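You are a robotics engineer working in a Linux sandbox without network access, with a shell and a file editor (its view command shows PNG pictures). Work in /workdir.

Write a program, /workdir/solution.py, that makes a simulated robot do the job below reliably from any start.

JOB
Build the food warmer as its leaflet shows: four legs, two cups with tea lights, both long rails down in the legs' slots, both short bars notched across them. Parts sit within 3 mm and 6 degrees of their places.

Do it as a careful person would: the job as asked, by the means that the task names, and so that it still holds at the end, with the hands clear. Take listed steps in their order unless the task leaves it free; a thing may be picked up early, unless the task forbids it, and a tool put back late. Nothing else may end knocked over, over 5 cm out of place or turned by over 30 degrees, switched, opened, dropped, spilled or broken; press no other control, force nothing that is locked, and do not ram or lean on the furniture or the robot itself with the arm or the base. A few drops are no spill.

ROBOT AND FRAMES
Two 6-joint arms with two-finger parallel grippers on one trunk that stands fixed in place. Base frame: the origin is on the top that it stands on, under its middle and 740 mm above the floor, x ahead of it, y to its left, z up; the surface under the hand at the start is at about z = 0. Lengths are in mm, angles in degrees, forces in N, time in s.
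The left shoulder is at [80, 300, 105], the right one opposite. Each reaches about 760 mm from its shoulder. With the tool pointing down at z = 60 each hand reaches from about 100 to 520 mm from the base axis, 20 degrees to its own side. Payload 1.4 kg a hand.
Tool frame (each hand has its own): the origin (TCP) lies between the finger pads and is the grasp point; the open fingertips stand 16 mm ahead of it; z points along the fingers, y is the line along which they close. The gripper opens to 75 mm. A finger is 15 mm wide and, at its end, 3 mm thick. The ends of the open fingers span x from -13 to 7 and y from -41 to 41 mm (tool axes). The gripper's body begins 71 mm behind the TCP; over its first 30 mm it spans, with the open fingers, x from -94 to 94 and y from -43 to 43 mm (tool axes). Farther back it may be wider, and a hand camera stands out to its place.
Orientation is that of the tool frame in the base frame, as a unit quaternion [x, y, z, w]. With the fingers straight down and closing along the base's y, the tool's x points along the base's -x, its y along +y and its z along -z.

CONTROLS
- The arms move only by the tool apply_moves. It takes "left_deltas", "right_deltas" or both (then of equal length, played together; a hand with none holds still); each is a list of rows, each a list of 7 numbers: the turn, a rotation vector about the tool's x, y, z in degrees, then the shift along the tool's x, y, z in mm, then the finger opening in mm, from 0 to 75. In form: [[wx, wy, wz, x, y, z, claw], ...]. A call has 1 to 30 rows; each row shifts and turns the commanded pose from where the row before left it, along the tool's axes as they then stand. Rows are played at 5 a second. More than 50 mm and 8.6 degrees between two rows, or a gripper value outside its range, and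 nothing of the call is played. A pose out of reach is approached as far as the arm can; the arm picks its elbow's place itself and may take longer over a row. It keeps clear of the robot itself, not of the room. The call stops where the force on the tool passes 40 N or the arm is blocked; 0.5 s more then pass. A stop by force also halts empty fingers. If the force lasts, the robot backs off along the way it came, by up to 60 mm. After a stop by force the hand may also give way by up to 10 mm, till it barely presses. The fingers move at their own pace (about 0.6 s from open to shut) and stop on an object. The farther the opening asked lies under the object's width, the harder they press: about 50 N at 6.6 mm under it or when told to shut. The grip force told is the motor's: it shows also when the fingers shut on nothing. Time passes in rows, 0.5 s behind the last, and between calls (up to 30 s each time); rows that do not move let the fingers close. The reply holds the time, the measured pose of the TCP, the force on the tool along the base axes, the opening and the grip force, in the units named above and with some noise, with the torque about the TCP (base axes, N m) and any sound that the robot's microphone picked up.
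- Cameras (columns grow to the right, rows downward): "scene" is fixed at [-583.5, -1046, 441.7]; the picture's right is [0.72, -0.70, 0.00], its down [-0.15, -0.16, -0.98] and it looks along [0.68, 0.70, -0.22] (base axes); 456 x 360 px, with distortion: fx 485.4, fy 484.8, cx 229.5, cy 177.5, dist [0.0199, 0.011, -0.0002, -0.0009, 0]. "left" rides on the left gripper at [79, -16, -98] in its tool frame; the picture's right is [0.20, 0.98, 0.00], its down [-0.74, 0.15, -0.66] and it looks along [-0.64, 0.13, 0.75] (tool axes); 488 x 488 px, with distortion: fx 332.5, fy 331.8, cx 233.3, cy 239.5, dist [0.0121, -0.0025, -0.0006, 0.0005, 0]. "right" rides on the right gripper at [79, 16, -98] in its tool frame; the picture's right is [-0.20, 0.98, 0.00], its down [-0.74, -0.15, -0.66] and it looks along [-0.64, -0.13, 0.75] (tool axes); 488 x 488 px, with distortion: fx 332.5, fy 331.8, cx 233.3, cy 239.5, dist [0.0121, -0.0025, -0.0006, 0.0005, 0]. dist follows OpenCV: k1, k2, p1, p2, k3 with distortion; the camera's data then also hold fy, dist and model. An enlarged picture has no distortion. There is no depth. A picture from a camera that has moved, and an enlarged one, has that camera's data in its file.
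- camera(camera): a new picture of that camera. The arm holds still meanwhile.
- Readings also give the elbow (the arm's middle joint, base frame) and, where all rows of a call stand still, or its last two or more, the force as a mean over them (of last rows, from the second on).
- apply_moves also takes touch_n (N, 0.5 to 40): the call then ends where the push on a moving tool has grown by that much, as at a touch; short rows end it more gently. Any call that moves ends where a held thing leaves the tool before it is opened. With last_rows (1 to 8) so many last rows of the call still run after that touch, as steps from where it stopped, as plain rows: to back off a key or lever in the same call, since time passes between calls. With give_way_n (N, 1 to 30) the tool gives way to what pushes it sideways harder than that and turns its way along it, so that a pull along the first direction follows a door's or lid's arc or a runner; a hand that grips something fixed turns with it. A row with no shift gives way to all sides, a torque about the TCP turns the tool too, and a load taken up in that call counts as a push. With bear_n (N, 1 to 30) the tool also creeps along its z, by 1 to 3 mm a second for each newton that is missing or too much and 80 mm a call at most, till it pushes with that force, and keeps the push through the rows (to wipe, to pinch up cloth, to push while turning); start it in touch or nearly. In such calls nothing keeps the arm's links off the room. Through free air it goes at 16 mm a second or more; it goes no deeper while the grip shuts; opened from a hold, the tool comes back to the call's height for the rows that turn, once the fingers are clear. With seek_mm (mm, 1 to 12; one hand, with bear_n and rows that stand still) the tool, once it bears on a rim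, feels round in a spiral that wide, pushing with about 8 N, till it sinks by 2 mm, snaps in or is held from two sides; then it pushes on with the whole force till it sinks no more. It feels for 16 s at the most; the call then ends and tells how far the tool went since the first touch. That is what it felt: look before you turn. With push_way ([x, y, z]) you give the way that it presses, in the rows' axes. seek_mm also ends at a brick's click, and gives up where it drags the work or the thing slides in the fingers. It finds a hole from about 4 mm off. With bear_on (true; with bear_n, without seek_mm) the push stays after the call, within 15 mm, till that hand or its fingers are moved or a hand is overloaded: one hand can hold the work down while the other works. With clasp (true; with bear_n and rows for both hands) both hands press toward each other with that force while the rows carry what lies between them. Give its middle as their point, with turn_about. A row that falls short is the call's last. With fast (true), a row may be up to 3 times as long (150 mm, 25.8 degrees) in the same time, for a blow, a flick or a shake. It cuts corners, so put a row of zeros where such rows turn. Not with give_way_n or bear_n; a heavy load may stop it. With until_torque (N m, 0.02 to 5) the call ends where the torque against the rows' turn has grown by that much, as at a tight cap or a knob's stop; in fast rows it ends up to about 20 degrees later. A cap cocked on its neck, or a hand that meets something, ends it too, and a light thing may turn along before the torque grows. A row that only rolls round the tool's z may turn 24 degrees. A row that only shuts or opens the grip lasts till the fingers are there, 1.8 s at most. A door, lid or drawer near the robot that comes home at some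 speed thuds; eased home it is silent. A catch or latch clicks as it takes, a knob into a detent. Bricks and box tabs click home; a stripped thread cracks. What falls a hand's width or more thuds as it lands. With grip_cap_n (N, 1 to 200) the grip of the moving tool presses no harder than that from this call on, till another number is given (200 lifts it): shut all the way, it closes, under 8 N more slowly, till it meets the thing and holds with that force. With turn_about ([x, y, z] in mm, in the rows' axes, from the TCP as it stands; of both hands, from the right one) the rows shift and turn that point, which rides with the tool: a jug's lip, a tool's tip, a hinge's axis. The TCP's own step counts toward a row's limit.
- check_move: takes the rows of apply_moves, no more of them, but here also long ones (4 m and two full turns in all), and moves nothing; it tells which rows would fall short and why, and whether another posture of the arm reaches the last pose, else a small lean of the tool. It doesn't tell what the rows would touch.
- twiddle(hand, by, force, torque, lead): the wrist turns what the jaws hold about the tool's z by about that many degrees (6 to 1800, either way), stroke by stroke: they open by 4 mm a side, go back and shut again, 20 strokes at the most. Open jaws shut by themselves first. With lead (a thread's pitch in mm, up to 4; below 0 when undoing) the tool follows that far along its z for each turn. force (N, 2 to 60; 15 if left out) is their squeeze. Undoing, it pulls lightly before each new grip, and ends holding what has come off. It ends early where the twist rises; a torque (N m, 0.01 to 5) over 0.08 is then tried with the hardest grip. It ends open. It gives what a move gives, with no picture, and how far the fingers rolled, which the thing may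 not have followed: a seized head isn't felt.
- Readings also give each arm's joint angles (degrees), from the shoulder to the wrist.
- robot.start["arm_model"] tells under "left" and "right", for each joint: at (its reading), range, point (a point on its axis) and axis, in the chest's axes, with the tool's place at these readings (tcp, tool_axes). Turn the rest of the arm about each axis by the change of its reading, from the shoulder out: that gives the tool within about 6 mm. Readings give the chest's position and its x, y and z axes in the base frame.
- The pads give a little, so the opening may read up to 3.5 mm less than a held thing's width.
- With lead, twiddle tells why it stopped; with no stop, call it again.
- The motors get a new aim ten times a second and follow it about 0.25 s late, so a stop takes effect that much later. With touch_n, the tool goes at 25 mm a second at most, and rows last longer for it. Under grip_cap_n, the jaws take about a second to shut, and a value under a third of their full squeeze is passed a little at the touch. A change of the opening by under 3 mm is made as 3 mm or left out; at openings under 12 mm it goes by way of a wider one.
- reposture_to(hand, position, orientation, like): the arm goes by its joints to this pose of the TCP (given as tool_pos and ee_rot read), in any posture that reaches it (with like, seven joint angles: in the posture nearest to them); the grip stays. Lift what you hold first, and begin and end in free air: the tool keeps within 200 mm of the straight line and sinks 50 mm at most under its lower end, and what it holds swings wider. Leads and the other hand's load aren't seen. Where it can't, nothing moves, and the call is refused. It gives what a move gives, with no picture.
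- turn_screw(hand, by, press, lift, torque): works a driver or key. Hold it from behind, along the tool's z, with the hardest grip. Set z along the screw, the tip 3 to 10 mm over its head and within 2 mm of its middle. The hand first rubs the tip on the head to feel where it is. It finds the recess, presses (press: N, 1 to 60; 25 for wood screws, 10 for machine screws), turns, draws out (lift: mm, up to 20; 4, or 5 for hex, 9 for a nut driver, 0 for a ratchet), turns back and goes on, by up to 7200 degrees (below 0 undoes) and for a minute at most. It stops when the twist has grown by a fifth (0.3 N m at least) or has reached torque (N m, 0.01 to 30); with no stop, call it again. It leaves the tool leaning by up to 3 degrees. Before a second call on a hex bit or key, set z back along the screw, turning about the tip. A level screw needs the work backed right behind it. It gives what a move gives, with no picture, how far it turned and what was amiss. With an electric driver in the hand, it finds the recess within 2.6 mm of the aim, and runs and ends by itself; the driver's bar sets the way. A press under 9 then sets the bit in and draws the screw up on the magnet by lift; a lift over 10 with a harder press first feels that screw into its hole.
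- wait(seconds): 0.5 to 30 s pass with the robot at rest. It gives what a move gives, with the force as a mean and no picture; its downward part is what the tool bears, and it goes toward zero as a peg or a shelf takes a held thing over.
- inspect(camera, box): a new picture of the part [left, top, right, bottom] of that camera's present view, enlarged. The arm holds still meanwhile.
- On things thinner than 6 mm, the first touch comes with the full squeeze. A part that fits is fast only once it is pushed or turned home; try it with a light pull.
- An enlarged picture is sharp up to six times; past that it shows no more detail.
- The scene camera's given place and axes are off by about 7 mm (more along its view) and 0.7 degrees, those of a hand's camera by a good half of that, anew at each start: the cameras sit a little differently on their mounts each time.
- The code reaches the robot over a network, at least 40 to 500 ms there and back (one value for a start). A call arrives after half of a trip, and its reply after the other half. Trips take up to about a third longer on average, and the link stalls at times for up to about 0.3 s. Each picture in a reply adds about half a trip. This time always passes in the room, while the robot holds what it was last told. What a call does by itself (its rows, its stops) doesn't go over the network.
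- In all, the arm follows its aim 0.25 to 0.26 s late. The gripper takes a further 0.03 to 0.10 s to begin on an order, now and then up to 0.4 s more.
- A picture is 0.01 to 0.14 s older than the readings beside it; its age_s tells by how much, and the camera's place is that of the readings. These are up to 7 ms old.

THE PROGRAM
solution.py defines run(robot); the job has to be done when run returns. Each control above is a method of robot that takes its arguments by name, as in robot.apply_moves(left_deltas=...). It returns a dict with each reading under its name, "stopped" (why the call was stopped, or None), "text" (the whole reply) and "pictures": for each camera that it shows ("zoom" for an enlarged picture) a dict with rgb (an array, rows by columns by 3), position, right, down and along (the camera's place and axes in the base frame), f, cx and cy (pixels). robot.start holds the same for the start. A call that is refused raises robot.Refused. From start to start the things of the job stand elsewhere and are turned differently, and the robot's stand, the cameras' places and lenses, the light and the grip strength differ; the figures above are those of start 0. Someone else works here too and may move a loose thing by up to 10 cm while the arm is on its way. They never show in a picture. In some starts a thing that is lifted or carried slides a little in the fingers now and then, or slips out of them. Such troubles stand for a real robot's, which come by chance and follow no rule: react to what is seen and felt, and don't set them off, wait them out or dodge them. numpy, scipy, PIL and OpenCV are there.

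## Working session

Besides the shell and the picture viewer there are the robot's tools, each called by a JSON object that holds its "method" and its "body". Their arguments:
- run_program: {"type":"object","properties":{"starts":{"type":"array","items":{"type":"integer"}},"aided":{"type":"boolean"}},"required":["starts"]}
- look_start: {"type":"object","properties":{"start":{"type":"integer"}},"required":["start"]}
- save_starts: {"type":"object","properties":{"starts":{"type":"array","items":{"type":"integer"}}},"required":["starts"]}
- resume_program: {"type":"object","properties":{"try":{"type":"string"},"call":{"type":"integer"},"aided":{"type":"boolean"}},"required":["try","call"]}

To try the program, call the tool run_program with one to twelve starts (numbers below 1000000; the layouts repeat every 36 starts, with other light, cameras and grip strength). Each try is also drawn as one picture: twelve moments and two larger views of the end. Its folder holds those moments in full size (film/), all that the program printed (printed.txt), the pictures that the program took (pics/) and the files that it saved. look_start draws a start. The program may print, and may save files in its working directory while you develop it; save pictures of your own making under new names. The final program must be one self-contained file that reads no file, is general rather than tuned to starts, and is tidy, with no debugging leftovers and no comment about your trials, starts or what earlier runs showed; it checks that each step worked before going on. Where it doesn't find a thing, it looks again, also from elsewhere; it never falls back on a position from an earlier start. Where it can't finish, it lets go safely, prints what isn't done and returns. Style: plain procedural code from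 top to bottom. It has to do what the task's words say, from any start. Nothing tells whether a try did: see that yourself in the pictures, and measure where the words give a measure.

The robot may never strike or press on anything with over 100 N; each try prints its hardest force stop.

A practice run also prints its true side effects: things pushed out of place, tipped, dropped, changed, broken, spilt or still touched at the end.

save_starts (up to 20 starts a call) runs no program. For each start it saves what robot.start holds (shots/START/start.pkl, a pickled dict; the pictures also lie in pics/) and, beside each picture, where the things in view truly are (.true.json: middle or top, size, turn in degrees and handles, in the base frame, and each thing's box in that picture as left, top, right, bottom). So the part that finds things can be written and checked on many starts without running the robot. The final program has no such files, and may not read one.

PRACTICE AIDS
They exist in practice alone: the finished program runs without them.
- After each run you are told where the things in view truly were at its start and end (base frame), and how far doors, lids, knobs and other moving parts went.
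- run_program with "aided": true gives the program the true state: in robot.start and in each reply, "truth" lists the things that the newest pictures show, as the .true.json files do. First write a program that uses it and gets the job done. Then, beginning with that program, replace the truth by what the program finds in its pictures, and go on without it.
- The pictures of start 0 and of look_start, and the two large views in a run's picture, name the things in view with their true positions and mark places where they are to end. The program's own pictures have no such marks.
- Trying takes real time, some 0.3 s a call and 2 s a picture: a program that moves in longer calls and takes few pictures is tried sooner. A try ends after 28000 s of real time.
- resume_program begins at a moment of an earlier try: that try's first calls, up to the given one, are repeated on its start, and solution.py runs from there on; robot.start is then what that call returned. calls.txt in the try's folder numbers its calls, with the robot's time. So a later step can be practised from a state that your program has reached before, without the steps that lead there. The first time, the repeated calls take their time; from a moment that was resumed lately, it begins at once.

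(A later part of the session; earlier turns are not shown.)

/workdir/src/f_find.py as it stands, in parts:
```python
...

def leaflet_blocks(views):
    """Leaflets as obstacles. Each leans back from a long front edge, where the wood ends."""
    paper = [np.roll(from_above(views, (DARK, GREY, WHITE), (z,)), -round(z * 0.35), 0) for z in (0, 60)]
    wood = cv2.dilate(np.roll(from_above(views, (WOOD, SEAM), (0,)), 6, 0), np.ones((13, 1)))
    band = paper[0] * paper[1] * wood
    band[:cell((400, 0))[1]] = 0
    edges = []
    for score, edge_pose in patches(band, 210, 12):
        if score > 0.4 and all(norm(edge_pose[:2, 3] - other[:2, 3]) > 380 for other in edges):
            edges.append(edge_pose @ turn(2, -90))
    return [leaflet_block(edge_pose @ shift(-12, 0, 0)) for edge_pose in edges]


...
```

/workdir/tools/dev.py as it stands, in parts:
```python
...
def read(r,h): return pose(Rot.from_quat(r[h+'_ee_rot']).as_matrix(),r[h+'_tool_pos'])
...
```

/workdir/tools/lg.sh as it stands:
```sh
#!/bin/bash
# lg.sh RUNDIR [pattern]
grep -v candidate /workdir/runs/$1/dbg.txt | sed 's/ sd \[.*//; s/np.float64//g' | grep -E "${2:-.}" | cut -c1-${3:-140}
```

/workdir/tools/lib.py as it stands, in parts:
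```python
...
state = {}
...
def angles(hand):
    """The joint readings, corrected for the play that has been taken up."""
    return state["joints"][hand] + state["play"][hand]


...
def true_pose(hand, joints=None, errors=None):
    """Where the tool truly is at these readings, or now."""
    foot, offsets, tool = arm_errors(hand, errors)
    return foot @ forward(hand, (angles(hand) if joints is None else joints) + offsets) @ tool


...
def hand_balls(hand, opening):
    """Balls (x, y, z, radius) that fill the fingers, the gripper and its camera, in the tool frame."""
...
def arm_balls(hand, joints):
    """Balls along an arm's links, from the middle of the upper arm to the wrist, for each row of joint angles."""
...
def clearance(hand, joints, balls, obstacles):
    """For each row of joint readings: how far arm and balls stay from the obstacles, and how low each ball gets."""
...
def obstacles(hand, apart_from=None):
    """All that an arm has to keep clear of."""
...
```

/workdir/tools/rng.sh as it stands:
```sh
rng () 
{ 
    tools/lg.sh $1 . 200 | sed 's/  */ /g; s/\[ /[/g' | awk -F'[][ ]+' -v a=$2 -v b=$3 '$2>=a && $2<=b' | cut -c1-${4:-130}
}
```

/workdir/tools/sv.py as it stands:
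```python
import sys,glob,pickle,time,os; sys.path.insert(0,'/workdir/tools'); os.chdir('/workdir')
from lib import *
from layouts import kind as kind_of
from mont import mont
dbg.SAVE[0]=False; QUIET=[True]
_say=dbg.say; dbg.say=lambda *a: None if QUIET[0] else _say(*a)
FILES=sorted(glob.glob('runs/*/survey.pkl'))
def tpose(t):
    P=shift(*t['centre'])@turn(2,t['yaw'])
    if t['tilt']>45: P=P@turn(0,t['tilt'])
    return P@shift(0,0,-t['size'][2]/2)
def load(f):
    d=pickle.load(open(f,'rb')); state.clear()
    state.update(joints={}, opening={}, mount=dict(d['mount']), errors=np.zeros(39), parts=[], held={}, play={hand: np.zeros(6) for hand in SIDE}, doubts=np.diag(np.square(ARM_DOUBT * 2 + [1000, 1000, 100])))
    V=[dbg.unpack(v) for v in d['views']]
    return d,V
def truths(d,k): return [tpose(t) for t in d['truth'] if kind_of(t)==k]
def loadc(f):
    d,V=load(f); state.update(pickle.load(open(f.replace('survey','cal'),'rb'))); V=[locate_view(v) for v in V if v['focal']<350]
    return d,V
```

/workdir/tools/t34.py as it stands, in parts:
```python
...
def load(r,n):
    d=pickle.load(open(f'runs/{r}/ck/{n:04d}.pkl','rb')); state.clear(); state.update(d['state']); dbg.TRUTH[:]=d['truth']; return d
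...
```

```bash
cd /workdir; cat src/i_look.py; ls runs | tail -8; ls runs/034_start50 runs/034_start50/film
```

```text
# ---------------------------------------------------------------- looking

FOLDED, STRETCHED = (-36, 8, 81, -24, -108), (-12, -18, 76, -36, -108)
SWEEP = [(swing, *STRETCHED) for swing in (-25, 5, 35, 65, 95)] + [(swing, *FOLDED) for swing in (125, 90, 55, 20, -15, -48)]
# Poses in which a part may be taken for what it seemed to be.
ALIKE = {kind: [np.eye(4), shift(0, 0, SIZE[kind][2]) @ turn(0, 180)] for kind in GATES}
ALIKE["leg"] += [pose @ turn(2, 90) for pose in ALIKE["leg"]]
# The share of its edges by which a part is known.
ENOUGH = dict(cup=0.42, light=0.3, leg=0.4, rail=0.42, bar=0.42)
# How far a rack reaches around a part that stands in it.
RACKS = dict(leg=(24, 24, 28), rail=(40, 60, 8), bar=(40, 60, 8))


def mirrored(hand, joints):
    return np.array(joints, float) * (1 if hand == "left" else np.array([-1, 1, 1, 1, -1, -1]))


def rise(hand):
    """Lifts a hand straight up out of unknown surroundings, and parks it."""
    play(hand, raised(hand, angles(hand), np.arange(20, max(290 - true_pose(hand)[2, 3], 21), 30)))
    play(hand, [parked(hand)])
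    anchor(hand)


def sweep(hand, openings):
    """Pictures from high above of all that lies around an arm. The fingers hide other spots as their opening changes."""
    park(hand)
    views = []
    for posture, claw in zip(SWEEP, itertools.cycle(openings)):
        play(hand, [mirrored(hand, posture)], None if hand in state["held"] else claw, rest=3)
        views.append(photo(hand))
    play(hand, [parked(hand)])
    return views


def on_warmer():
    return [part for part in state["parts"] if "place" in part]


def warmer_shape(apart_from=None):
    """The shape of the base with all that sits in it."""
    edges, solids = [SHAPES["base"][0]], list(SHAPES["base"][1])
    for part in on_warmer():
        if part is not apart_from:
            own, pose = SHAPES[part["kind"]][0], part["on_base"]
            edges.append(np.c_[at(pose, own[:, :3]), at(pose, own[:, 3:6]), own[:, 6], own[:, 7:] @ pose[:3, :3].T])
            solids += placed(SHAPES[part["kind"]][1], pose)
    return np.concatenate(edges), solids


def solids_near(point, apart_from=None):
    """The solids of base, parts and holding fingers that may hide something at this point."""
    near = [(part["kind"], pose_of(part)) for part in state["parts"] if part is not apart_from] + [("base", base_pose())]
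    solids = [solid for kind, pose in near if distance(point, part_block(kind, pose)) < 130 for solid in placed(SHAPES[kind][1], pose)]
    return solids + [solid for hand in state["held"] for solid in placed(finger_shape(state["opening"][hand])[1], true_pose(hand))]


def see_base(views, others=(), apart_from=None):
    """Where the base lies as judged from the arm's present posture, or None. The calibration learns from it."""
    fits = []
    for widening in (1, 9):
        fits.append(fit(views, warmer_shape(apart_from), [base_pose()], widening * base_doubt(views[0]), others))
        if fits[0][2] > 0.55:
            break
    seen, covariance, share = max(fits, key=lambda result: result[2])
    if share < 0.35:
        return None
    in_camera = inv(views[0]["pose"]) @ seen
    learn_from_base(views[0], seen, covariance)
    return [locate_view(view) for view in views][0]["pose"] @ in_camera


def find_base(views):
    """Looks for the base anywhere in these views, and tells whether it was found."""
    before = state["errors"][36:].copy(), state["doubts"].copy()
    for _, patch in patches(from_above(views, (DARK, GREY), (13,)), 112, 80)[:4]:
        state["errors"][36:] = *patch[:2, 3], before[0][2] + (yaw_of(patch) - before[0][2] + 90) % 180 - 90
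        state["doubts"][36:], state["doubts"][:, 36:] = 0, 0
        state["doubts"][36:, 36:] = np.diag([15, 15, 4]) ** 2
        if any(see_base([view]) is not None for view in best_views(views, "base", base_pose())[:3]):
            return True
    state["errors"][36:], state["doubts"] = before
    return False


def look_from(hand, postures):
    views = []
    for joints in postures:
        travel(hand, joints)
        views.append(photo(hand))
    return views


def calibrate(hand, views):
    """Learns an arm's errors from the base, seen in the given views and from further postures."""
    for view in best_views(views, "base", base_pose())[:4]:
        see_base([locate_view(view)])
    target = base_pose()[:3, 3]
    for joints in viewpoints(hand, target, 240, 480, 6, floor=150) or viewpoints(hand, target, 480, 700, 4, floor=150):
        views += look_from(hand, [joints])
        see_base(views[-1:])
    park(hand)


def survey(openings):
    """Calibrates both arms and finds the base, the parts and what else stands around."""
    for hand in SIDE:
        rise(hand)
    views = {hand: sweep(hand, openings) for hand in SIDE}
    for hand in SIDE:
        calibrate_mount(hand, [view for view in views[hand] if view["opening"] > 70])
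        views[hand] = [locate_view(view) for view in views[hand]]
    if not any(find_base(views[hand]) for hand in SIDE) and not look_for("base"):
        raise RuntimeError("the base was not found")
    state["fixtures"] = leaflet_blocks(views["left"] + views["right"])
    for hand in SIDE:
        calibrate(hand, views[hand])
    views = [locate_view(view) for hand in SIDE for view in views[hand]]
    for kind in GATES:
        find(kind, views, base_pose()[:3, 3], strays=False)
    dbg.parts()  #DBG
    state["racks"] = [block(shift(*part["pose"][:2, 3], 0) @ turn(2, yaw_of(part["pose"])), *RACKS[kind])
                      for kind in RACKS for part in loose(kind) if tilt_of(part["pose"]) < 20 and (kind == "leg" or part["pose"][2, 3] > 4)]
    # The work keeps to the stretch of the table that the kit lies on. Other things stand to the right of it.
    things = [(part["kind"], part["pose"]) for part in state["parts"]] + [("base", base_pose())]
    ends = np.array([at(pose, (x * SIZE[kind][0], 0, 0))[1] for kind, pose in things for x in (1, -1)])
    state["stretch"] = ends.min(), ends.max()
    state["fixtures"] = leaflet_blocks(views) + [block(shift(500, ends.min() - 365, 0), 170, 300, 215),
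                                                 block(shift(300, ends.min() - 365, 0), 100, 300, 80)]
    dbg.keep(views)  #DBG


def seen_points(view, kind, pose):
    return at(pose, edge_points(view, SHAPES[kind], pose, view["gripper"], 4)[0])


def look_at(hand, kind, pose):
    """A picture, and an enlarged one of the part at this pose and of what lies just under it."""
    view = photo(hand)
    points = seen_points(view, kind, pose)
    return [view] + ([close_up(view, np.r_[points, points - (0, 0, 10)], 16)] if len(points) else [])


def lengthwise(kind, pose, step):
    """Guesses along a long part, since a fit does not slide far that way."""
    return list(pose @ shift(step * np.array([0, -1, 1, -2, 2, -3, 3] if SIZE[kind][0] > 50 else [0]), 0, 0))


def sight(hand, part, spread):
    """Measures a loose part that should be in sight, within about so many mm of where it was.
    A slim part is taken not to stand on its head, and a thin one not to lean by itself."""
    kind, pose = part["kind"], part["pose"]
    others, guesses = solids_near(middle(kind, pose), part), lengthwise(kind, pose, 2 + spread / 3)
    view = photo(hand)
    yaw = 0.1 if SIZE[kind][3] else spread * min(30 / SIZE[kind][0], 1)
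    roll = 0.4 if kind in ("rail", "bar") and tilt_of(pose) < 10 else 1.5
    frame = inv(pose) @ shift(*middle(kind, pose)) @ turn(2, yaw_of(pose) if kind in ("rail", "bar") else 0)
    covariance = doubt((spread / len(guesses) ** 0.5, spread, spread / 2, roll, 1.5, yaw), frame)
    pose, _, share = fit([view], SHAPES[kind], guesses, covariance, others)
    points = seen_points(view, kind, pose)
    if len(points):
        guesses = [alike for alike in pose @ np.array(ALIKE[kind]) if SIZE[kind][3] or tilt_of(alike) < 140]
        covariance = doubt((1.5, 1.5, 2, roll, 1.5, min(yaw, 3)), frame)
        pose, _, share = fit([view, close_up(view, points)], SHAPES[kind], guesses, covariance, others)
    dbg.say("sight", share, dbg.off(kind, pose))  #DBG
    if share < ENOUGH[kind]:
        forget(part)
        raise RuntimeError(f"a {kind} is no longer where it was")
    part["pose"] = pose


def forget(part):
    """Drops a part from the list unless it is held, and remembers where to look for it."""
    if all(part is not held for held in state["held"].values()):
        state["last_seen"][part["kind"]] = middle(part["kind"], part["pose"])
        state["given_up"].append((part["kind"], middle(part["kind"], part["pose"])))
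        state["parts"] = [other for other in state["parts"] if other is not part]


def see_held(hand, views):
    """Measures how the part lies in the hand. It can only have slid and turned between the pads."""
    part = state["held"][hand]
    kind, tool = part["kind"], views[0]["tool"]
    views = [dict(view, pose=views[0]["pose"], gripper=views[0]["gripper"]) for view in views]
    pads, gripped = tool @ shift(*PAD), shift(*-PAD) @ inv(part["grasp"])
    x, _, z, _, angle, _ = untwist(shift(*-PAD - part["bias"]) @ part["in_hand"] @ inv(gripped))
    slid, others = shift(x, 0, z) @ turn(1, angle) @ gripped, solids_near(tool[:3, 3], part)
    covariance = doubt((1.5, 0.3, 1.5, 0.4, 2, 0.4), inv(slid))
    pose, _, share = fit(views, HELD_SHAPES[kind], [pads @ slid], covariance, others)
    if share < 0.68:
        down = -pads[2, :3] * (1, 0, 1)
        guesses = [pads @ shift(*way * down) @ turn(1, angle) @ slid for way in (0, 12, 24) for angle in (0, -18, 18)]
        moved, _, moved_share = fit(views, HELD_SHAPES[kind], guesses, doubt((4, 0.3, 5, 0.4, 8, 0.4), inv(slid)), others)
        if moved_share > share + 0.04:
            pose, share = moved, moved_share
            dbg.say("SLID", kind, share, untwist(inv(pads) @ pose @ inv(gripped)))  #DBG
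    if kind in ENDS:
        moved, _, ends_share = fit(views, ENDS[kind], lengthwise(kind, pose, 4), doubt((2, 0.2, 0.3, 0.1, 0.2, 0.1)), others)
        if norm(moved[:3, 3] - pose[:3, 3]) > 2:
            moved, _, moved_share = fit(views, HELD_SHAPES[kind], [moved], covariance, others)
            dbg.say("ENDS", kind, ends_share, share, moved_share, untwist(inv(pose) @ moved))  #DBG
            if ends_share > 0.55 or moved_share > share + 0.04:
                pose, share = moved, moved_share
    if share < 0.45:
        raise RuntimeError(f"the {kind} has moved in the hand")
    part["in_hand"] = shift(*part["bias"]) @ inv(tool) @ pose


def measure(hand):
    """Measures the held part, and gives the pose of the base under it."""
    part = state["held"][hand]
    for _ in range(2):
        views = look_at(hand, part["kind"], pose_of(part))
        see_held(hand, views)
        base = see_base(views, placed(SHAPES[part["kind"]][1], pose_of(part)))
        if base is not None:
            return base
    state["last_seen"]["base"] = base_pose()[:3, 3]
    raise RuntimeError("the base is no longer where it was")


def look_for(kind):
    """Looks for a thing around where it was last seen, and then everywhere. Tells whether it was found."""
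    spot = state["last_seen"].pop(kind, base_pose()[:3, 3]) * (1, 1, 0)
    views = []
    for hand, everywhere in itertools.product(sorted(SIDE, key=lambda hand: -SIDE[hand] * spot[1]), (False, True)):
        park(OTHER[hand])
        views += sweep(hand, (10, 75, 75)) if everywhere else look_from(hand, viewpoints(hand, spot, 240, 450, 4, floor=150))
        dbg.looked(kind, views, spot)  #DBG
        if kind != "base":
            find(kind, [locate_view(view) for view in views], spot, strays=True)
            dbg.parts()  #DBG
        if views and (find_base(views) if kind == "base" else not missing(kind)):
            return True
    return False
033_start2
033_start9
034_start28
034_start50
034_start53
034_start57
034_start61
034_start64
runs/034_start50:
calls.txt
ck
dbg.txt
film
film.png
fits
log.pkl
looked_0219.pkl
looked_0351.pkl
looked_0560.pkl
looked_0581.pkl
looked_0599.pkl
looked_0630.pkl
looked_0748.pkl
pics
printed.txt
solution.py
surveyed.pkl

runs/034_start50/film:
00_0s.png
01_41s.png
02_99s.png
03_154s.png
04_253s.png
05_395s.png
06_560s.png
07_872s.png
08_1025s.png
09_1226s.png
10_1557s.png
11_1792s.png
```

View /workdir/runs/034_start50/film.png

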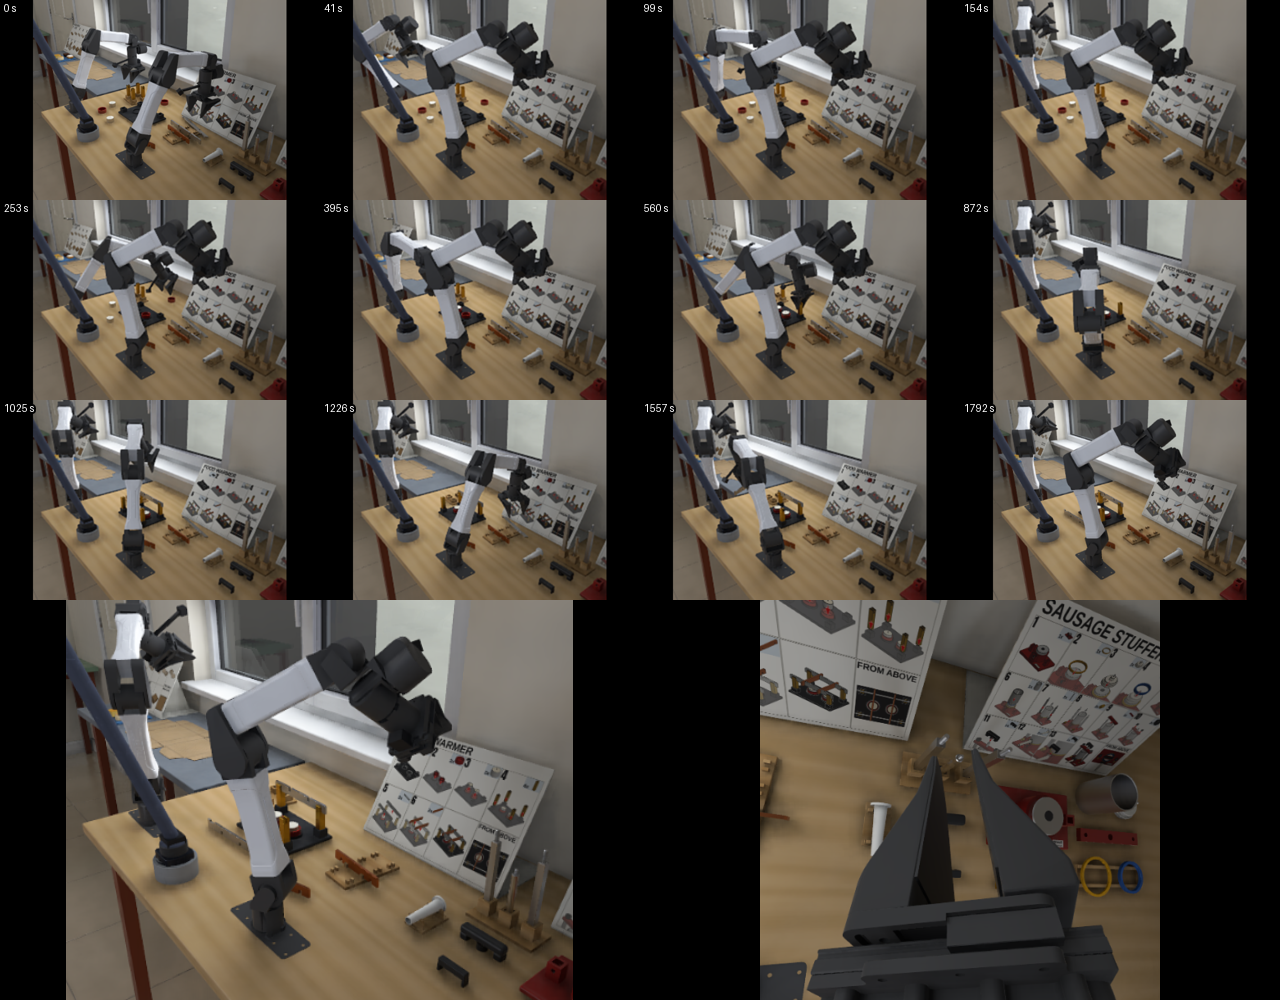

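```bash
cd /workdir; source tools/rng.sh; rng 034_start50 486 552 220 | cut -c1-220
```

```text
[489 993s] fit 437 warmer share 0.57 off [0.66 -0.76 0.67 -0.05 -0.07 -0.14]
[489 994s] fit 438 leg share 0.74 off [0.51 0.09 0.12 0. 0.1 -0.22]
[489 996s] fit 439 leg share 0.75 off [0.53 -0.08 0.43 0.12 0.13 -0.18]
[489 996s] CHECK leg 0.74 [0.51 0.09 0.12 0. 0.1 -0.22] free 0.75 [0.53 -0.08 0.43 0.12 0.13 -0.18]
[489 996s] CK 489 placed 8 held []
[489 997s] jobs rail [('right', 8, (4.9)), ('right', 9, (4.7))]
[489 997s] travel left gap 30 0 1 0 [60. -12. -18. 76. -36. -108.]
[491 1002s] travel right gap 30 0 1 0 [18.78 12.79 4.64 78.62 -17.26 113.67]
[493 1008s] fit 440 rail share 0.66 off [1.5 -2.91 4.53 -0.01 -0.57 -0.3 ]
[494 1011s] fit 441 rail share 0.68 off [0.42 0.14 -0.12 -0.11 -0.21 0.04]
[494 1011s] sight 0.68 rail(362,-268) e[-3. -2. 0.] y-0 t1
[497 1015s] fit 442 rail share 0.67 off [-0.16 1.82 0.11 0.27 0.04 0.02]
[498 1017s] fit 443 rail share 0.67 off [0.07 0.11 0.02 0.09 -0.07 -0. ]
[498 1017s] sight 0.67 rail(363,-268) e[-2. -2. 0.] y-0 t1
[498 1017s] settle 0 [0.23 0.49 0.11 0.01 -0.01 -0.04]
[499 1018s] settle 0 [0.29 0.56 0.77 0.04 -0. -0. ]
[500 1020s] gripped rail 5.30
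[501 1023s] CK 501 placed 8 held [('right', 'rail')]
[501 1023s] travel right gap 30 6 1 0 [41.28 25.83 -28.37 75.74 17.27 -47.38]
[505 1030s] fit 444 rail share 0.72 off [0.13 -0.09 -2.03 0.04 -0.36 -0.04]
[505 1032s] fit 445 ends share 0.59 off [0.05 -0.05 -0.04 0.01 0.02 -0.01]
[505 1033s] fit 446 warmer share 0.62 off [0.24 0.16 0.7 0.23 -0.06 -0.38]
[506 1037s] settle 0 [0.27 0.22 -0.43 0.04 -0.15 -0.03]
[508 1039s] settle 2 [0.61 0.46 0.6 0.13 -0.36 -0.18]
[510 1041s] fit 447 rail share 0.73 off [-0.11 -0.17 -0.68 -0.03 0.78 -0.09]
[510 1044s] fit 448 ends share 0.63 off [0.08 -0.09 -0.03 0.01 -0.01 -0.01]
[510 1045s] fit 449 warmer share 0.60 off [-0.15 0.42 1.83 0.25 0.17 -0.27]
[510 1045s] hover [-0.52 -0.87 -1.43 -0.26 1.43 0.21]
[512 1050s] settle 2 [0.44 0.61 0.58 0.13 -0.19 -0.21]
[514 1052s] fit 450 rail share 0.74 off [0.14 -0.18 -0.03 -0.01 -0.08 -0.09]
[514 1054s] fit 451 ends share 0.65 off [0.05 -0.09 -0. 0.01 -0. -0.01]
[514 1055s] fit 452 warmer share 0.60 off [0.06 0.53 1.21 0.2 0.08 -0.18]
[514 1055s] hover [-0.01 -1.12 -0.28 -0.07 0.14 0.38]
[515 1059s] stroke [-0.61 -0.1 11.5 0.09 0.27 0.15]
[516 1061s] down 0 [0.19 -0.45 6.23 0.1 0.13 0.16]
[517 1064s] down 0 [0.77 -0.58 2.06 -0.12 -0.29 0.06]
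[518 1066s] down 1 [1.33 -0.53 1.42 -0.14 -0.34 0.01]
[520 1068s] fit 453 rail share 0.73 off [-0.51 -0.2 -0.3 0.02 0.7 -0.16]
[520 1072s] fit 454 ends share 0.64 off [0.08 -0.1 -0. 0. -0.02 0.01]
[520 1073s] fit 455 warmer share 0.59 off [1.14 -0.03 1.7 -0.41 -0.21 -0.01]
[520 1073s] PASSED rail 14 height 1.21 [1.41 -0.55 0.9 -0.76 0.2 -0.17]
[524 1081s] travel right gap 30 0 1 0 [53.16 28.08 -29.37 72.58 -17.91 27.75]
[527 1084s] fit 456 warmer share 0.77 off [-0.59 0.02 -1.2 0.17 0.02 0.23]
[527 1085s] fit 457 rail share 0.80 off [0.5 0.21 -0.18 0.96 0.01 0.1 ]
[527 1087s] fit 458 rail share 0.81 off [0.48 0.48 -0.47 0.85 0.2 0.3 ]
[527 1087s] CHECK rail 0.80 [0.72 0.08 -0.18 0.96 0.01 -0.11] free 0.81 [0.7 0.35 -0.47 0.85 0.2 0.08]
[527 1087s] CK 527 placed 9 held []
[527 1087s] jobs rail []
[527 1088s] detours rail [('right', (24.6))]
[527 1088s] travel right gap 30 6 1 14 [-11.56 42.71 -20.23 84.59 44.46 -87.72]
[530 1094s] TROUBLE the right arm did not get through: stopped in row 17 (right hand): the arm was blocked; the commanded pose is now the measured one
[530 1094s] CK 530 placed 9 held []
[530 1094s] travel right gap 30 14 1 0 [-60. -12. -18. 76. 36. 108.]
[534 1101s] jobs rail []
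[534 1101s] detours rail [('right', (24.2))]
[534 1101s] travel right gap 30 0 1 12 [-12.79 43.25 -18.68 84.29 23.46 90.32]
[536 1105s] TROUBLE the right arm did not get through: stopped in row 15 (right hand): the arm was blocked (forearm on something outside); the commanded pose is now the measured one
[536 1105s] CK 536 placed 9 held []
[536 1105s] travel right gap 30 12 1 0 [-60. -12. -18. 76. 36. 108.]
[539 1109s] jobs rail []
[539 1110s] detours rail [('right', (27.6))]
[539 1110s] travel right gap 30 0 1 14 [-11.56 42.71 -20.23 84.59 44.46 -87.72]
[543 1119s] fit 459 rail share 0.68 off [0.51 -3.37 -1.99 0.55 -0.36 -0.43]
[544 1124s] fit 460 rail share 0.64 off [0.34 0.1 0.04 0.25 0.12 0.13]
[544 1124s] sight 0.64 rail(446,-244) e[-3. 1. -2.] y0 t113
[547 1130s] fit 461 rail share 0.63 off [-0.18 1.1 0.59 -1.42 -0.19 0.01]
[548 1134s] fit 462 rail share 0.59 off [0.04 0.72 -0.1 1.51 0.25 0.14]
[548 1134s] sight 0.59 rail(447,-244) e[-2. 1. -0.] y0 t113
[548 1134s] settle 0 [0.33 -0.81 -0.47 -0.04 -0.03 0.06]
[550 1138s] TROUBLE something is in the way to a rail
[550 1138s] CK 550 placed 9 held []
[550 1138s] travel right gap 30 12 1 5 [21.35 14.44 -10.81 79.63 -11.22 -87.41]
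```

```bash
cd /workdir; source tools/rng.sh; rng 034_start50 0 82 260 | grep -iE "parts|found|rail|leaflet" | cut -c1-700 | tail -12; ls runs/034_start50/pics | wc -l; ls runs/034_start50/pics | sed -n '1,4p'; ls runs/034_start50/pics | grep -E "^(54[0-9]|56[0-9])"; cat tools/t34.py | head -50; cat src/h_move.py
```

```text
[82 176s] fit 147 rail share 0.26 off [1.89 0.65 -0.81 0.01 0.53 0.98]
[82 178s] fit 148 rail share 0.39 off [6.3 -0.28 -3.07 8.75 -0.06 0.5 ]
[82 179s] fit 149 rail share 0.41 off [-1.21 -2.18 -0.57 20.07 1.1 1.11]
[82 181s] fit 150 rail share 0.24 off [-4.41 1.08 -1.24 -2.26 1.31 0.25]
[82 182s] fit 151 rail share 0.51 off [-3.02 4.53 -0.33 15.38 0.1 0.09]
[82 184s] fit 152 rail share 0.26 off [-0.22 -1.32 -2.5 -0.07 -1.04 -0.22]
[82 184s] fit 153 rail share 0.28 off [-2.05 0.57 0.84 0.14 1.34 0.49]
[82 186s] fit 154 rail share 0.26 off [-1.42 0.48 -1.48 4.01 2.17 -0.01]
[82 187s] fit 155 rail share 0.28 off [0.2 2.36 0.16 -0.06 -0. -1.03]
[82 187s] fit 156 rail share 0.20 off [-0.83 0.93 -0.33 -0.09 -0.01 -0.8 ]
[82 188s] fit 157 rail share 0.37 off [8.24 -2.91 -7.63 -0.05 0.18 -0.78]
[82 214s] PARTS cup(505,60) e[2. -0. -2.] y0 t0 cup(167,194) e[-1. 1. -2.] y0 t0 light(248,224) e[0. 1. -0.] y0 t0 light(148,67) e[-2. -0. -3.] y0 t0 leg(428,173) e[-1. -1. -1.] y-2 t1 leg(434,2
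542
000_left.json
000_left.png
000_right.json
000_right.png
542_right.json
542_right.png
543_zoom.json
543_zoom.png
546_right.json
546_right.png
547_zoom.json
547_zoom.png
560_zoom.json
560_zoom.png
563_right.json
563_right.png
564_zoom.json
564_zoom.png
569_right.json
569_right.png
from sv import *
np.set_printoptions(precision=0,suppress=True,linewidth=170)
def load(r,n):
    d=pickle.load(open(f'runs/{r}/ck/{n:04d}.pkl','rb')); state.clear(); state.update(d['state']); dbg.TRUTH[:]=d['truth']; return d
def why(hand,part,tools,opening):
    q=readings_for(hand,tools); room=np.minimum(joint_room(q),joint_room(readings_for(hand,shift(0,0,30)@tools))); B=hand_balls(hand,opening); bl=obstacles(hand,part)
    ok=room>1
    if not ok.any(): print(hand,'no posture'); return
    gaps,lows=clearance(hand,q[ok],B,bl); per=np.array([clearance(hand,q[ok],B,[b])[0] for b in bl])
    tot=np.minimum(gaps,np.minimum(lows[:,:BODY_BALLS].min(1)-6,lows.min(1)+5))
    for i in np.argsort(-tot)[:4]: print(hand,ok.sum(),'q',q[ok][i],'tool',tools[ok][i][:3,3],'gap',gaps[i].round(),'by',inv(bl[per[:,i].argmin()][0])[:3,3],'low',lows[i].min().round(),'body',lows[i,:BODY_BALLS].min().round())
if __name__=='__main__':
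    load('027_start33',470); d=pickle.load(open('runs/027_start33/looked_0479.pkl','rb')); state.update(d['state']); V=[locate_view(dbg.unpack(v)) for v in d['views']]; find('rail',V,True)
    part=loose('rail')[0]; pickle.dump(dict(state=dict(state),truth=dbg.TRUTH),open('runs/027_start33/ck/9999.pkl','wb'))
    P=rested('rail',part['pose']); print(P.round(2)*[100,100,100,1]); print([inv(b[0])[:3,3] for b in state['fixtures']])
    g,dr=makeshift_grasps('rail',P)
    for h in SIDE: why(h,part,P@g,36)
    top=shift(*middle('rail',P))@turn(2,yaw_of(P))
    T=np.array([tip_grasp(top@s@shift(x,0,-4),t) for s in HALF_TURN for x in (-90,-62,-24,0,24,62,90) for t in range(-49,50,7)])
    for h in SIDE: why(h,part,T,36)


# ---------------------------------------------------------------- moving

JOINT_SETS = np.array(list(itertools.product((0, 1), repeat=6)))[1:]
SCATTER = np.array([0.12, 0.2, 0.28, 0.2, 0.13, 0.15])


def between(hand, start, end, stride):
    """Joint angles from start to end, in rows of at most that length."""
    poses = forward(hand, np.linspace(start, end, 11))
    steps = untwist(inv(poses[:-1]) @ poses[1:])
    count = max(norm(steps[:, :3], axis=1).max() / stride, norm(steps[:, 3:], axis=1).max() / 8, np.abs(end - start).max() / 80) * 10
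    return list(np.linspace(start, end, int(count) + 2)[1:])


def play(hand, path, claw=None, rest=0, **options):
    """Leads an arm's aim through a list of joint angles and then rests for some rows. An arm that does not get through is adrift.
    If it fell short, its aim is no longer well known: it backs off, and keeps a margin from the ends of its joints."""
    claw = state["claw"][hand] = state["claw"][hand] if claw is None else float(np.clip(claw, 0, 75))
    aims, margin = [state["aim"][hand]], state["adrift"].get(hand, 0)
    for joints in path:
        aims += between(hand, aims[-1], limited(joints, margin), 40)
    aims += aims[-1:] * rest
    poses = forward(hand, np.array(aims))
    rows = [[*step[3:], *step[:3], claw] for step in untwist(inv(poses[:-1]) @ poses[1:]).tolist()]
    for first in range(0, len(rows), 30):
        state["aim"][hand] = aims[min(first + 30, len(rows))]
        reply = note(state["robot"].apply_moves(**{hand + "_deltas": rows[first:first + 30]}, **options))
        if reply["stopped"] or "out of reach" in reply["text"] or np.abs(state["aim"][hand] - state["joints"][hand]).max() > 15:
            state["aim"][hand], state["sag"][hand] = state["joints"][hand], SAG
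            state["adrift"][hand] = margin if reply["stopped"] else min(margin + 2.5, 10)
            if not reply["stopped"] and not margin:
                play(hand, aims[:norm(aims - angles(hand), axis=1).argmin()][:-4:-1])
            raise RuntimeError(f"the {hand} arm did not get through: {reply['stopped'] or 'it fell short'}")


def sag_and_drag(hand, joints):
    """For each row of joint angles: how far the aim has to lie off to bear the weight, and how much more to overcome friction."""
    reach = np.mean([norm(frame[:, :2, 3] - (60, 300 * SIDE[hand]), axis=1) for frame in links(hand, joints)[:3]], 0)
    strain = 1 + np.outer(reach / 350 - 0.73, np.eye(6)[1])
    load = LOAD_SAG[state["held"][hand]["kind"]] if hand in state["held"] else 0
    return (state["sag"][hand] + load) * strain, state["drag"][hand] * strain


def lead(hand, path, free=True, rest=2, **options):
    """Takes the joints through these angles. The aim runs ahead of each moving joint by what its friction takes,
    and in free air that amount is learnt from where the joint comes to rest."""
    start, path = state["joints"][hand], np.r_[[angles(hand)], path]
    sag, drag = sag_and_drag(hand, path)
    moving, ways = np.ptp(path, axis=0) > 0.04, np.sign(np.diff(path, axis=0))
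    resting = start + sag[0] + np.clip(state["aim"][hand] - start - sag[0], -0.6 * drag[0], 0.6 * drag[0])
    aims = np.r_[[start + sag[0] + 0.8 * ways[0] * drag[0]], path[1:] + sag[1:] + ways * (drag[1:] + BACKLASH)]
    play(hand, np.where(moving, aims, resting), rest=rest, **options)
    dbg.led(hand, path, moving, ways[-1], free)  #DBG
    if free:
        stuck = np.abs(state["joints"][hand] - start) < 0.3 * np.abs(path[-1] - path[0])
        miss = (state["aim"][hand] - state["joints"][hand] - sag[-1] - ways[-1] * (drag[-1] - 0.2 * stuck)) * moving
        state["sag"][hand] = np.clip(state["sag"][hand] + 0.3 * miss.clip(-1, 1), SAG - 2, SAG + 2)
        state["drag"][hand] = np.clip(state["drag"][hand] + 0.1 * miss * ways[-1], 0.6 * DRAG, 1.5 * DRAG)


def glide(hand, target, stride=10, **options):
    """Moves the tool straight to a pose."""
    start = true_pose(hand)
    step = untwist(inv(start) @ target)
    path = readings_for(hand, start @ twist(np.linspace(0, 1, int(norm(step[:3]) / stride) + 2)[:, None] * step))
    lead(hand, path[1:], **options)


def slopes_of(hand, joints, carried):
    """How a frame that the tool carries moves in its own axes for one degree of each joint."""
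    poses = true_pose(hand, joints + np.r_[np.zeros((1, 6)), 0.1 * np.eye(6)]) @ carried
    return untwist(inv(poses[0]) @ poses[1:]).T / 0.1


def settle(hand, goal, weights, tries=16):
    """Brings the joints so near to a goal that the weighted error is about one, unless something is in the way. Each joint
    that moves adds some scatter, so each step takes the set of joints that promises most, or all where none promises much."""
    square, sag = weights.T @ weights, state["sag"][hand]
    for tried in range(tries):
        error = weights @ (goal - angles(hand))
        if norm(error) < 1 + 0.5 * tried / tries:
            break
        steps = np.array([np.linalg.solve(square * np.outer(used, used) + 0.02 * np.eye(6), used * (error @ weights))
                          for used in JOINT_SETS])
        costs = norm(error - steps @ weights.T, axis=1) ** 2 + (JOINT_SETS * SCATTER ** 2 + 0.02 * steps ** 2) @ np.diag(square)
        in_vain = costs.min() > max(0.75 * error @ error, 1.7) and tried < tries / 2
        lead(hand, [angles(hand) + steps[-1 if in_vain else costs.argmin()]])
        if np.abs(state["sag"][hand] - sag).max() > 1:
            state["sag"][hand] = sag
            dbg.say("BLOCKED", hand)  #DBG
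            break
    dbg.say("settle", tried, weights @ (goal - angles(hand)))  #DBG


def load_balls(hand, opening):
    """Balls that fill a hand and what it holds."""
    balls = hand_balls(hand, opening)
    if hand in state["held"]:
        part = state["held"][hand]
        balls = np.r_[balls, part_balls(part["kind"], part["in_hand"])]
    return balls


def travel(hand, goal, claw=None):
    """Takes an arm up, across and down to these joint angles, by the lowest way that is well clear of everything."""
    balls, blocks = load_balls(hand, max(state["opening"][hand], claw or 0)), obstacles(hand)
    ladders, heights = [raised(hand, joints, np.arange(0, 300, 15)) for joints in (angles(hand), goal)], []
    for ladder in ladders:
        gaps, lows = clearance(hand, ladder, balls, blocks)
        heights.append(lows.min(1)[np.minimum.accumulate(gaps) > min(gaps[0], 10) - 15])
    routes = []
    for fold, level in itertools.product((False, True), range(45, 260, 25)):
        up, down = (ladder[:np.argmax(height >= min(level, height.max())) + 1] for ladder, height in zip(ladders, heights))
        corners = [up[-1]] + [np.r_[end[-1][0], mirrored(hand, (0, *FOLDED))[1:]] for end in (up, down) if fold] + [down[-1]]
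        gaps, lows = clearance(hand, np.concatenate([np.linspace(a, b, 16) for a, b in zip(corners, corners[1:])]), balls, blocks)
        routes.append((min(gaps.min(), lows.min(), 30), up[1:], corners[1:], down[-2::-1]))
        if routes[-1][0] == 30:
            break
    gap, up, across, down = max(routes, key=lambda route: route[0])
    dbg.say("travel", hand, "gap", gap, len(up), len(across), len(down), goal)  #DBG
    if len(up):
        lead(hand, up, free=False, rest=0)
    lead(hand, across, free=False, claw=claw)
    if len(down):
        lead(hand, down)


def parked(hand):
    return mirrored(hand, (60, *STRETCHED))


def park(hand):
    if hand in state["adrift"] or np.abs(angles(hand) - parked(hand)).max() > 5:
        travel(hand, parked(hand))
        anchor(hand)


def anchor(hand):
    """Ties the aim of a parked arm to the robot's own, since rows only ever tell changes."""
    pose = forward(hand, parked(hand))
    state["adrift"].pop(hand, 0)
    try:
        note(state["robot"].reposture_to(hand=hand, position=pose[:3, 3].tolist(),
                                         orientation=Rotation.from_matrix(pose[:3, :3]).as_quat().tolist()))
        state["aim"][hand], state["sag"][hand] = parked(hand), SAG
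    except state["robot"].Refused:
        play(hand, [parked(hand)])


def viewpoints(hand, target, near, far, count, floor=40, across=None):
    """Up to so many different postures from which a hand's camera sees a point from about so far:
    from above, or at a slant across a given direction."""
    tilt, lean, roll, reach = state["random"].uniform((-15, -45, -130, near), (60, 45, 130, far), (4000, 4)).T
    swing = np.degrees(np.arctan2(target[1] - 300 * SIDE[hand], target[0] - 60))
    turns = turn(2, swing) @ turn(1, -tilt) @ turn(0, lean) @ turn(2, roll) @ TOOL_DOWN
    sights = at(turns @ state["mount"][hand], reach[:, None, None] * unit(np.array([0, -0.35, 1])))[:, 0]
    joints = readings_for(hand, shift(*(target - sights).T) @ turns)
    rays = unit(sights - (turns @ state["mount"][hand])[:, :3, 3])
    slant = np.degrees(np.arccos(-rays[:, 2]))
    costs = (reach - near) / 100 + ((slant / 45) ** 2 if across is None else (slant / 15 - 3) ** 2 + 12 * (rays @ across) ** 2)
    good = (joint_room(joints) > 5) & (slant < 60)
    good &= np.cumsum(good) < 600
    if good.any():
        gaps, lows = clearance(hand, joints[good], load_balls(hand, 75), obstacles(hand))
        good[good] = (gaps > 35) & (lows.min(1) > floor)
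    joints, costs, chosen = joints[good], costs[good], []
    while len(chosen) < min(count, len(joints)):
        apart = np.min([norm(joints - other, axis=1) for other in chosen] + [np.full(len(joints), 120)], axis=0)
        chosen.append(joints[np.argmax(apart / 30 - costs)])
    return chosen
```

View /workdir/runs/034_start50/pics/542_right.png

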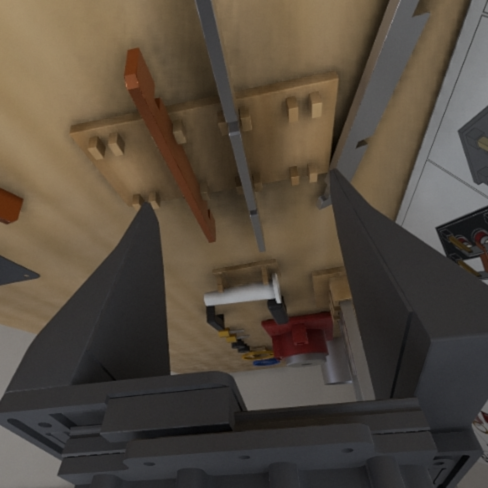

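View /workdir/runs/034_start50/pics/000_right.png

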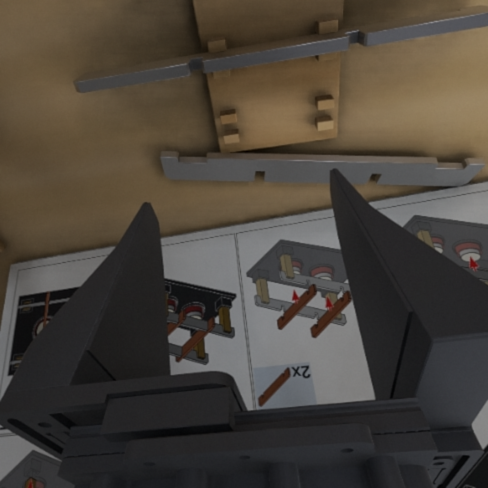

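```bash
cd /workdir; grep -E "PARTS" runs/034_start50/dbg.txt | head -1 | cut -c1-900; sed -n '528,538p' runs/034_start50/calls.txt | cut -c1-260; grep -l "layout" runs/*/printed.txt | head -2; ls -d runs/*start14 runs/*start86 runs/*start50
```

```text
[ 82  214s] PARTS cup(505,60) e[ 2. -0. -2.] y0 t0 cup(167,194) e[-1.  1. -2.] y0 t0 light(248,224) e[ 0.  1. -0.] y0 t0 light(148,67) e[-2. -0. -3.] y0 t0 leg(428,173) e[-1. -1. -1.] y-2 t1 leg(434,239) e[-2.  2. -2.] y-1 t0 leg(371,247) e[-2.  2. -3.] y-2 t0 leg(366,182) e[ 1.  1. -1.] y-0 t0 rail(449,-245) e[-0. -0. -5.] y0 t112 rail(364,-267) e[-1. -1. -4.] y-0 t0 bar(162,-194) e[0. 1. 3.] y0 t0 bar(324,-263) e[-1. -0. -4.] y0 t0 base [307.06  11.75 -89.62]
528 1025.4 s apply_moves
529 1029.6 s apply_moves
530 1033.5 s apply_moves
531 1037.3 s apply_moves
532 1043.9 s apply_moves
533 1044.6 s apply_moves
534 1045.4 s reposture_to
535 1048.8 s apply_moves
536 1052.3 s apply_moves
537 1055.5 s apply_moves
538 1058.5 s apply_moves
runs/018_start86
runs/022_start14
runs/024_start14
runs/028_start14
runs/034_start50
```

```bash
cd /workdir; for r in 018_start86 022_start14 024_start14 028_start14; do echo $r; grep -E "PARTS" runs/$r/dbg.txt | head -1 | grep -oE "(rail|bar)\([-0-9,]*\) e\[[^]]*\] y[-0-9]* t[0-9]*" ; tail -1 runs/$r/printed.txt; done; tools/lg.sh 028_start14 "TROUBLE|jobs rail|detours|clearing|PUT|sight.*rail|travel right" 200 | tail -32; sed -n 1,60p src/f_find.py | grep -n "def leaflet_blocks" ; python - <<'E'
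import re
s=open('/workdir/src/f_find.py').read()
i=s.index('def leaflet_blocks'); print(s[i:i+1800])
E
```

```text
018_start86
022_start14
rail(358,-274) e[-7. -8. -2.] y-1 t1
rail(442,-251) e[-7. -6. -2.] y-1 t112
bar(317,-269) e[-8. -6. -4.] y-1 t1
bar(155,-196) e[-7. -1.  3.] y-1 t0
Not in place: rail, bar, bar
024_start14
rail(357,-271) e[-8. -5. -3.] y-1 t0
rail(441,-251) e[-8. -6. -3.] y-1 t112
bar(317,-267) e[-8. -4. -3.] y-1 t1
bar(155,-196) e[-7. -1.  3.] y-1 t0
The food warmer is built.
028_start14
rail(449,-245) e[ 0.  0. -4.] y0 t111
rail(364,-268) e[-1. -2. -1.] y-0 t0
bar(162,-193) e[-0.  2.  4.] y0 t0
bar(326,-266) e[ 1. -3. -2.] y-0 t0
The food warmer is built.
[451 1321s] jobs rail []
[451 1321s] detours rail [('right', (23.3))]
[451 1321s] travel right gap 30 5 1 14 [ -8.45  42.81 -22.66  84.62  37.98 -84.26]
[456 1350s] sight 0.63 rail(447,-245) e[-2.  0. -3.] y0 t112
[459 1363s] sight 0.51 rail(448,-241) e[-1.  4. -4.] y0 t111
[465 1375s] TROUBLE something is in the way to a rail
[465 1376s] travel right gap 30 12 1 5 [  22.07   -5.93   14.09   62.39  -11.38 -110.18]
[469 1381s] travel right gap 30 0 1 0 [ -6.93  16.24 -15.13  80.49  17.62  37.88]
[471 1385s] travel right gap 30 0 1 0 [-14.23 -13.49  22.36  57.47  23.9  104.35]
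[473 1388s] travel right gap 30 0 1 0 [ 12.67  13.49 -14.15  79.41  -1.21 -31.06]
[475 1439s] jobs rail []
[475 1439s] clearing rail 76
[475 1440s] travel right gap 30 0 1 0 [ 12.53  27.87 -13.06  69.69   7.58 -63.97]
[478 1456s] sight 0.67 rail(448,-246) e[-1. -1. -2.] y0 t113
[481 1470s] sight 0.68 rail(448,-246) e[-1. -1. -2.] y0 t113
[491 1483s] PUT DOWN rail 12.40 [174.05 177.18  13.3  111.35  23.1   16.09]
[491 1483s] travel right gap 30 8 1 9 [ 72.18  55.68 -55.51  78.37  -2.93  47.83]
[498 1497s] travel right gap 30 16 1 0 [-60. -12. -18.  76.  36. 108.]
[524 1561s] jobs rail []
[524 1562s] detours rail [('left', (15.2))]
[527 1582s] sight 0.71 rail(178,175) e[-1.  2. -1.] y-0 t91
[530 1591s] sight 0.70 rail(178,176) e[-1.  3. -1.] y-0 t92
[541 1615s] travel right gap 28.42 0 1 2 [ 28.83 -50.2   49.89   0.66  15.72  42.03]
[545 1632s] sight 0.71 rail(361,-31) e[-1. -1. -0.] y0 t67
[548 1641s] sight 0.61 rail(363,-30) e[ 1.  1. -1.] y-0 t67
[561 1665s] travel right gap 30 0 1 1 [ 52.43   1.22   3.75  59.71  18.13 -34.56]
[581 1759s] travel right gap 30 0 1 0 [ 64.56  11.42  -8.18  74.06 -20.43  69.59]
[584 1768s] travel right gap 30 0 1 0 [-60. -12. -18.  76.  36. 108.]
[629 1870s] travel right gap 30 0 1 8 [ -4.2   -2.87  26.17  64.27  22.13 -90.4 ]
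[642 1896s] travel right gap 30 6 1 0 [ 59.49  31.25 -39.65  84.5  -15.79  56.87]
[663 1951s] travel right gap 30 0 1 0 [ 48.84  22.5  -24.29  71.52  21.13 -45.82]
[666 1959s] travel right gap 30 0 1 0 [-60. -12. -18.  76.  36. 108.]
def leaflet_blocks(views):
    """Leaflets as obstacles. Each leans back from a long front edge, where the wood ends."""
    paper = [np.roll(from_above(views, (DARK, GREY, WHITE), (z,)), -round(z * 0.35), 0) for z in (0, 60)]
    wood = cv2.dilate(np.roll(from_above(views, (WOOD, SEAM), (0,)), 6, 0), np.ones((13, 1)))
    band = paper[0] * paper[1] * wood
    band[:cell((400, 0))[1]] = 0
    edges = []
    for score, edge_pose in patches(band, 210, 12):
        if score > 0.4 and all(norm(edge_pose[:2, 3] - other[:2, 3]) > 380 for other in edges):
            edges.append(edge_pose @ turn(2, -90))
    return [leaflet_block(edge_pose @ shift(-12, 0, 0)) for edge_pose in edges]


def leaflet_block(edge_pose):
    return block(edge_pose @ turn(1, 35) @ shift(10, 0, 0), 10, 215, 330)
grep: runs/018_start86/dbg.txt: No such file or directory
```

```bash
cd /workdir; cat > /tmp/a.py <<'E'
import sys; sys.path.insert(0,'tools')
from t34 import *
for n in (527,530,536):
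    d=load('034_start50',n); print(n, angles('right'), true_pose('right')[:3,3], true_pose('right')[:3,2]*100)
    q=angles('right')
    print([ (inv(b[0])[:3,3].round(), b[1].round()) for b in state['fixtures']])
    P,S=arm_balls('right',q[None]); print(P[0].round())
    for b in obstacles('right'):
        g=clearance('right',q[None],hand_balls('right',75),[b])[0][0]
        if g<70: print('  near',inv(b[0])[:3,3],b[1],g.round())
print([ (t.get('name'), np.round(t.get('middle',t.get('top'))), t.get('size')) for t in d['truth']][:40])
E
python /tmp/a.py 2>&1 | cut -c1-1800
```

```text
527 [ 53.  28. -30.  72. -18.  28.] [345.  19. 163.] [ 43.   2. -90.]
[(array([ 591., -319.,  129.]), array([ 10., 215., 165.])), (array([ 500., -743.,  108.]), array([170., 300., 108.])), (array([ 300., -743.,   40.]), array([100., 300.,  40.]))]
[[ 118. -222.  250.]
 [ 132. -203.  294.]
 [ 146. -185.  338.]
 [ 189. -127.  368.]
 [ 216.  -91.  344.]
 [ 242.  -56.  321.]
 [ 269.  -21.  297.]
 [ 292.   11.  276.]
 [ 315.   42.  383.]
 [ 306.   30.  335.]
 [ 337.   71.  354.]]
  near [  67. -300.  106.] [ 0.  0. 52.] 57.0
  near [363. -77.  57.] [ 9.  9. 44.] 70.0
  near [363. 102.  57.] [ 9.  9. 44.] 57.0
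  near [363.  12.  94.] [112.   3.  12.] 42.0
530 [-12.  42. -20.  84.  45. -87.] [ 450. -292.   51.] [-10.  72. -69.]
[(array([ 591., -319.,  129.]), array([ 10., 215., 165.])), (array([ 500., -743.,  108.]), array([170., 300., 108.])), (array([ 300., -743.,   40.]), array([100., 300.,  40.]))]
[[ 187. -326.  227.]
 [ 220. -333.  264.]
 [ 253. -340.  301.]
 [ 329. -355.  312.]
 [ 365. -363.  278.]
 [ 402. -370.  244.]
 [ 438. -377.  211.]
 [ 471. -384.  181.]
 [ 517. -394.  225.]
 [ 478. -386.  195.]
 [ 530. -396.  179.]]
  near [  67. -300.  106.] [ 0.  0. 52.] 59.0
  near [ 449. -245.    8.] [112.   3.  12.] 34.0
  near [ 591. -319.  129.] [ 10. 215. 165.] 17.0
  near [ 500. -743.  108.] [170. 300. 108.] -8.0
  near [ 300. -743.   40.] [100. 300.  40.] -4.0
536 [-13.  43. -20.  84.  23.  90.] [ 458. -280.   55.] [-23.  43. -87.]
[(array([ 591., -319.,  129.]), array([ 10., 215., 165.])), (array([ 500., -743.,  108.]), array([170., 300., 108.])), (array([ 300., -743.,   40.]), array([100., 300.,  40.]))]
[[ 189. -329.  225.]
 [ 222. -336.  262.]
 [ 255. -344.  298.]
 [ 331. -360.  308.]
 [ 366. -368.  274.]
 [ 402. -376.  240.]
 [ 438. -384.  206.]
 [ 470. -392.  175.]
 [ 516. -402.  216.]
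 [ 476. -393.  187.]
 [ 528. -404.  170.]]
  near [  67. -300.  106.] [ 0.  0. 52.] 59.0
  near [ 449. -245.    8.] [112.   3.  12.] 38.0
  near [ 591. -319.  129.] [ 10. 215. 165.] 13.0
  near [ 500. -743.  108.] [170. 300. 108.] 1.0
  near [ 300. -743.   40.] [100. 300.  40.] 59.0
AttributeError: 'NoneType' object has no attribute 'rint'

The above exception was the direct cause of the following exception:

Traceback (most recent call last):
  File "/tmp/a.py", line 11, in <module>
    print([ (t.get('name'), np.round(t.get('middle',t.get('top'))), t.get('size')) for t in d['truth']][:40])
                            ~~~~~~~~^^^^^^^^^^^^^^^^^^^^^^^^^^^^^^
TypeError: loop of ufunc does not support argument 0 of type NoneType which has no callable rint method
```

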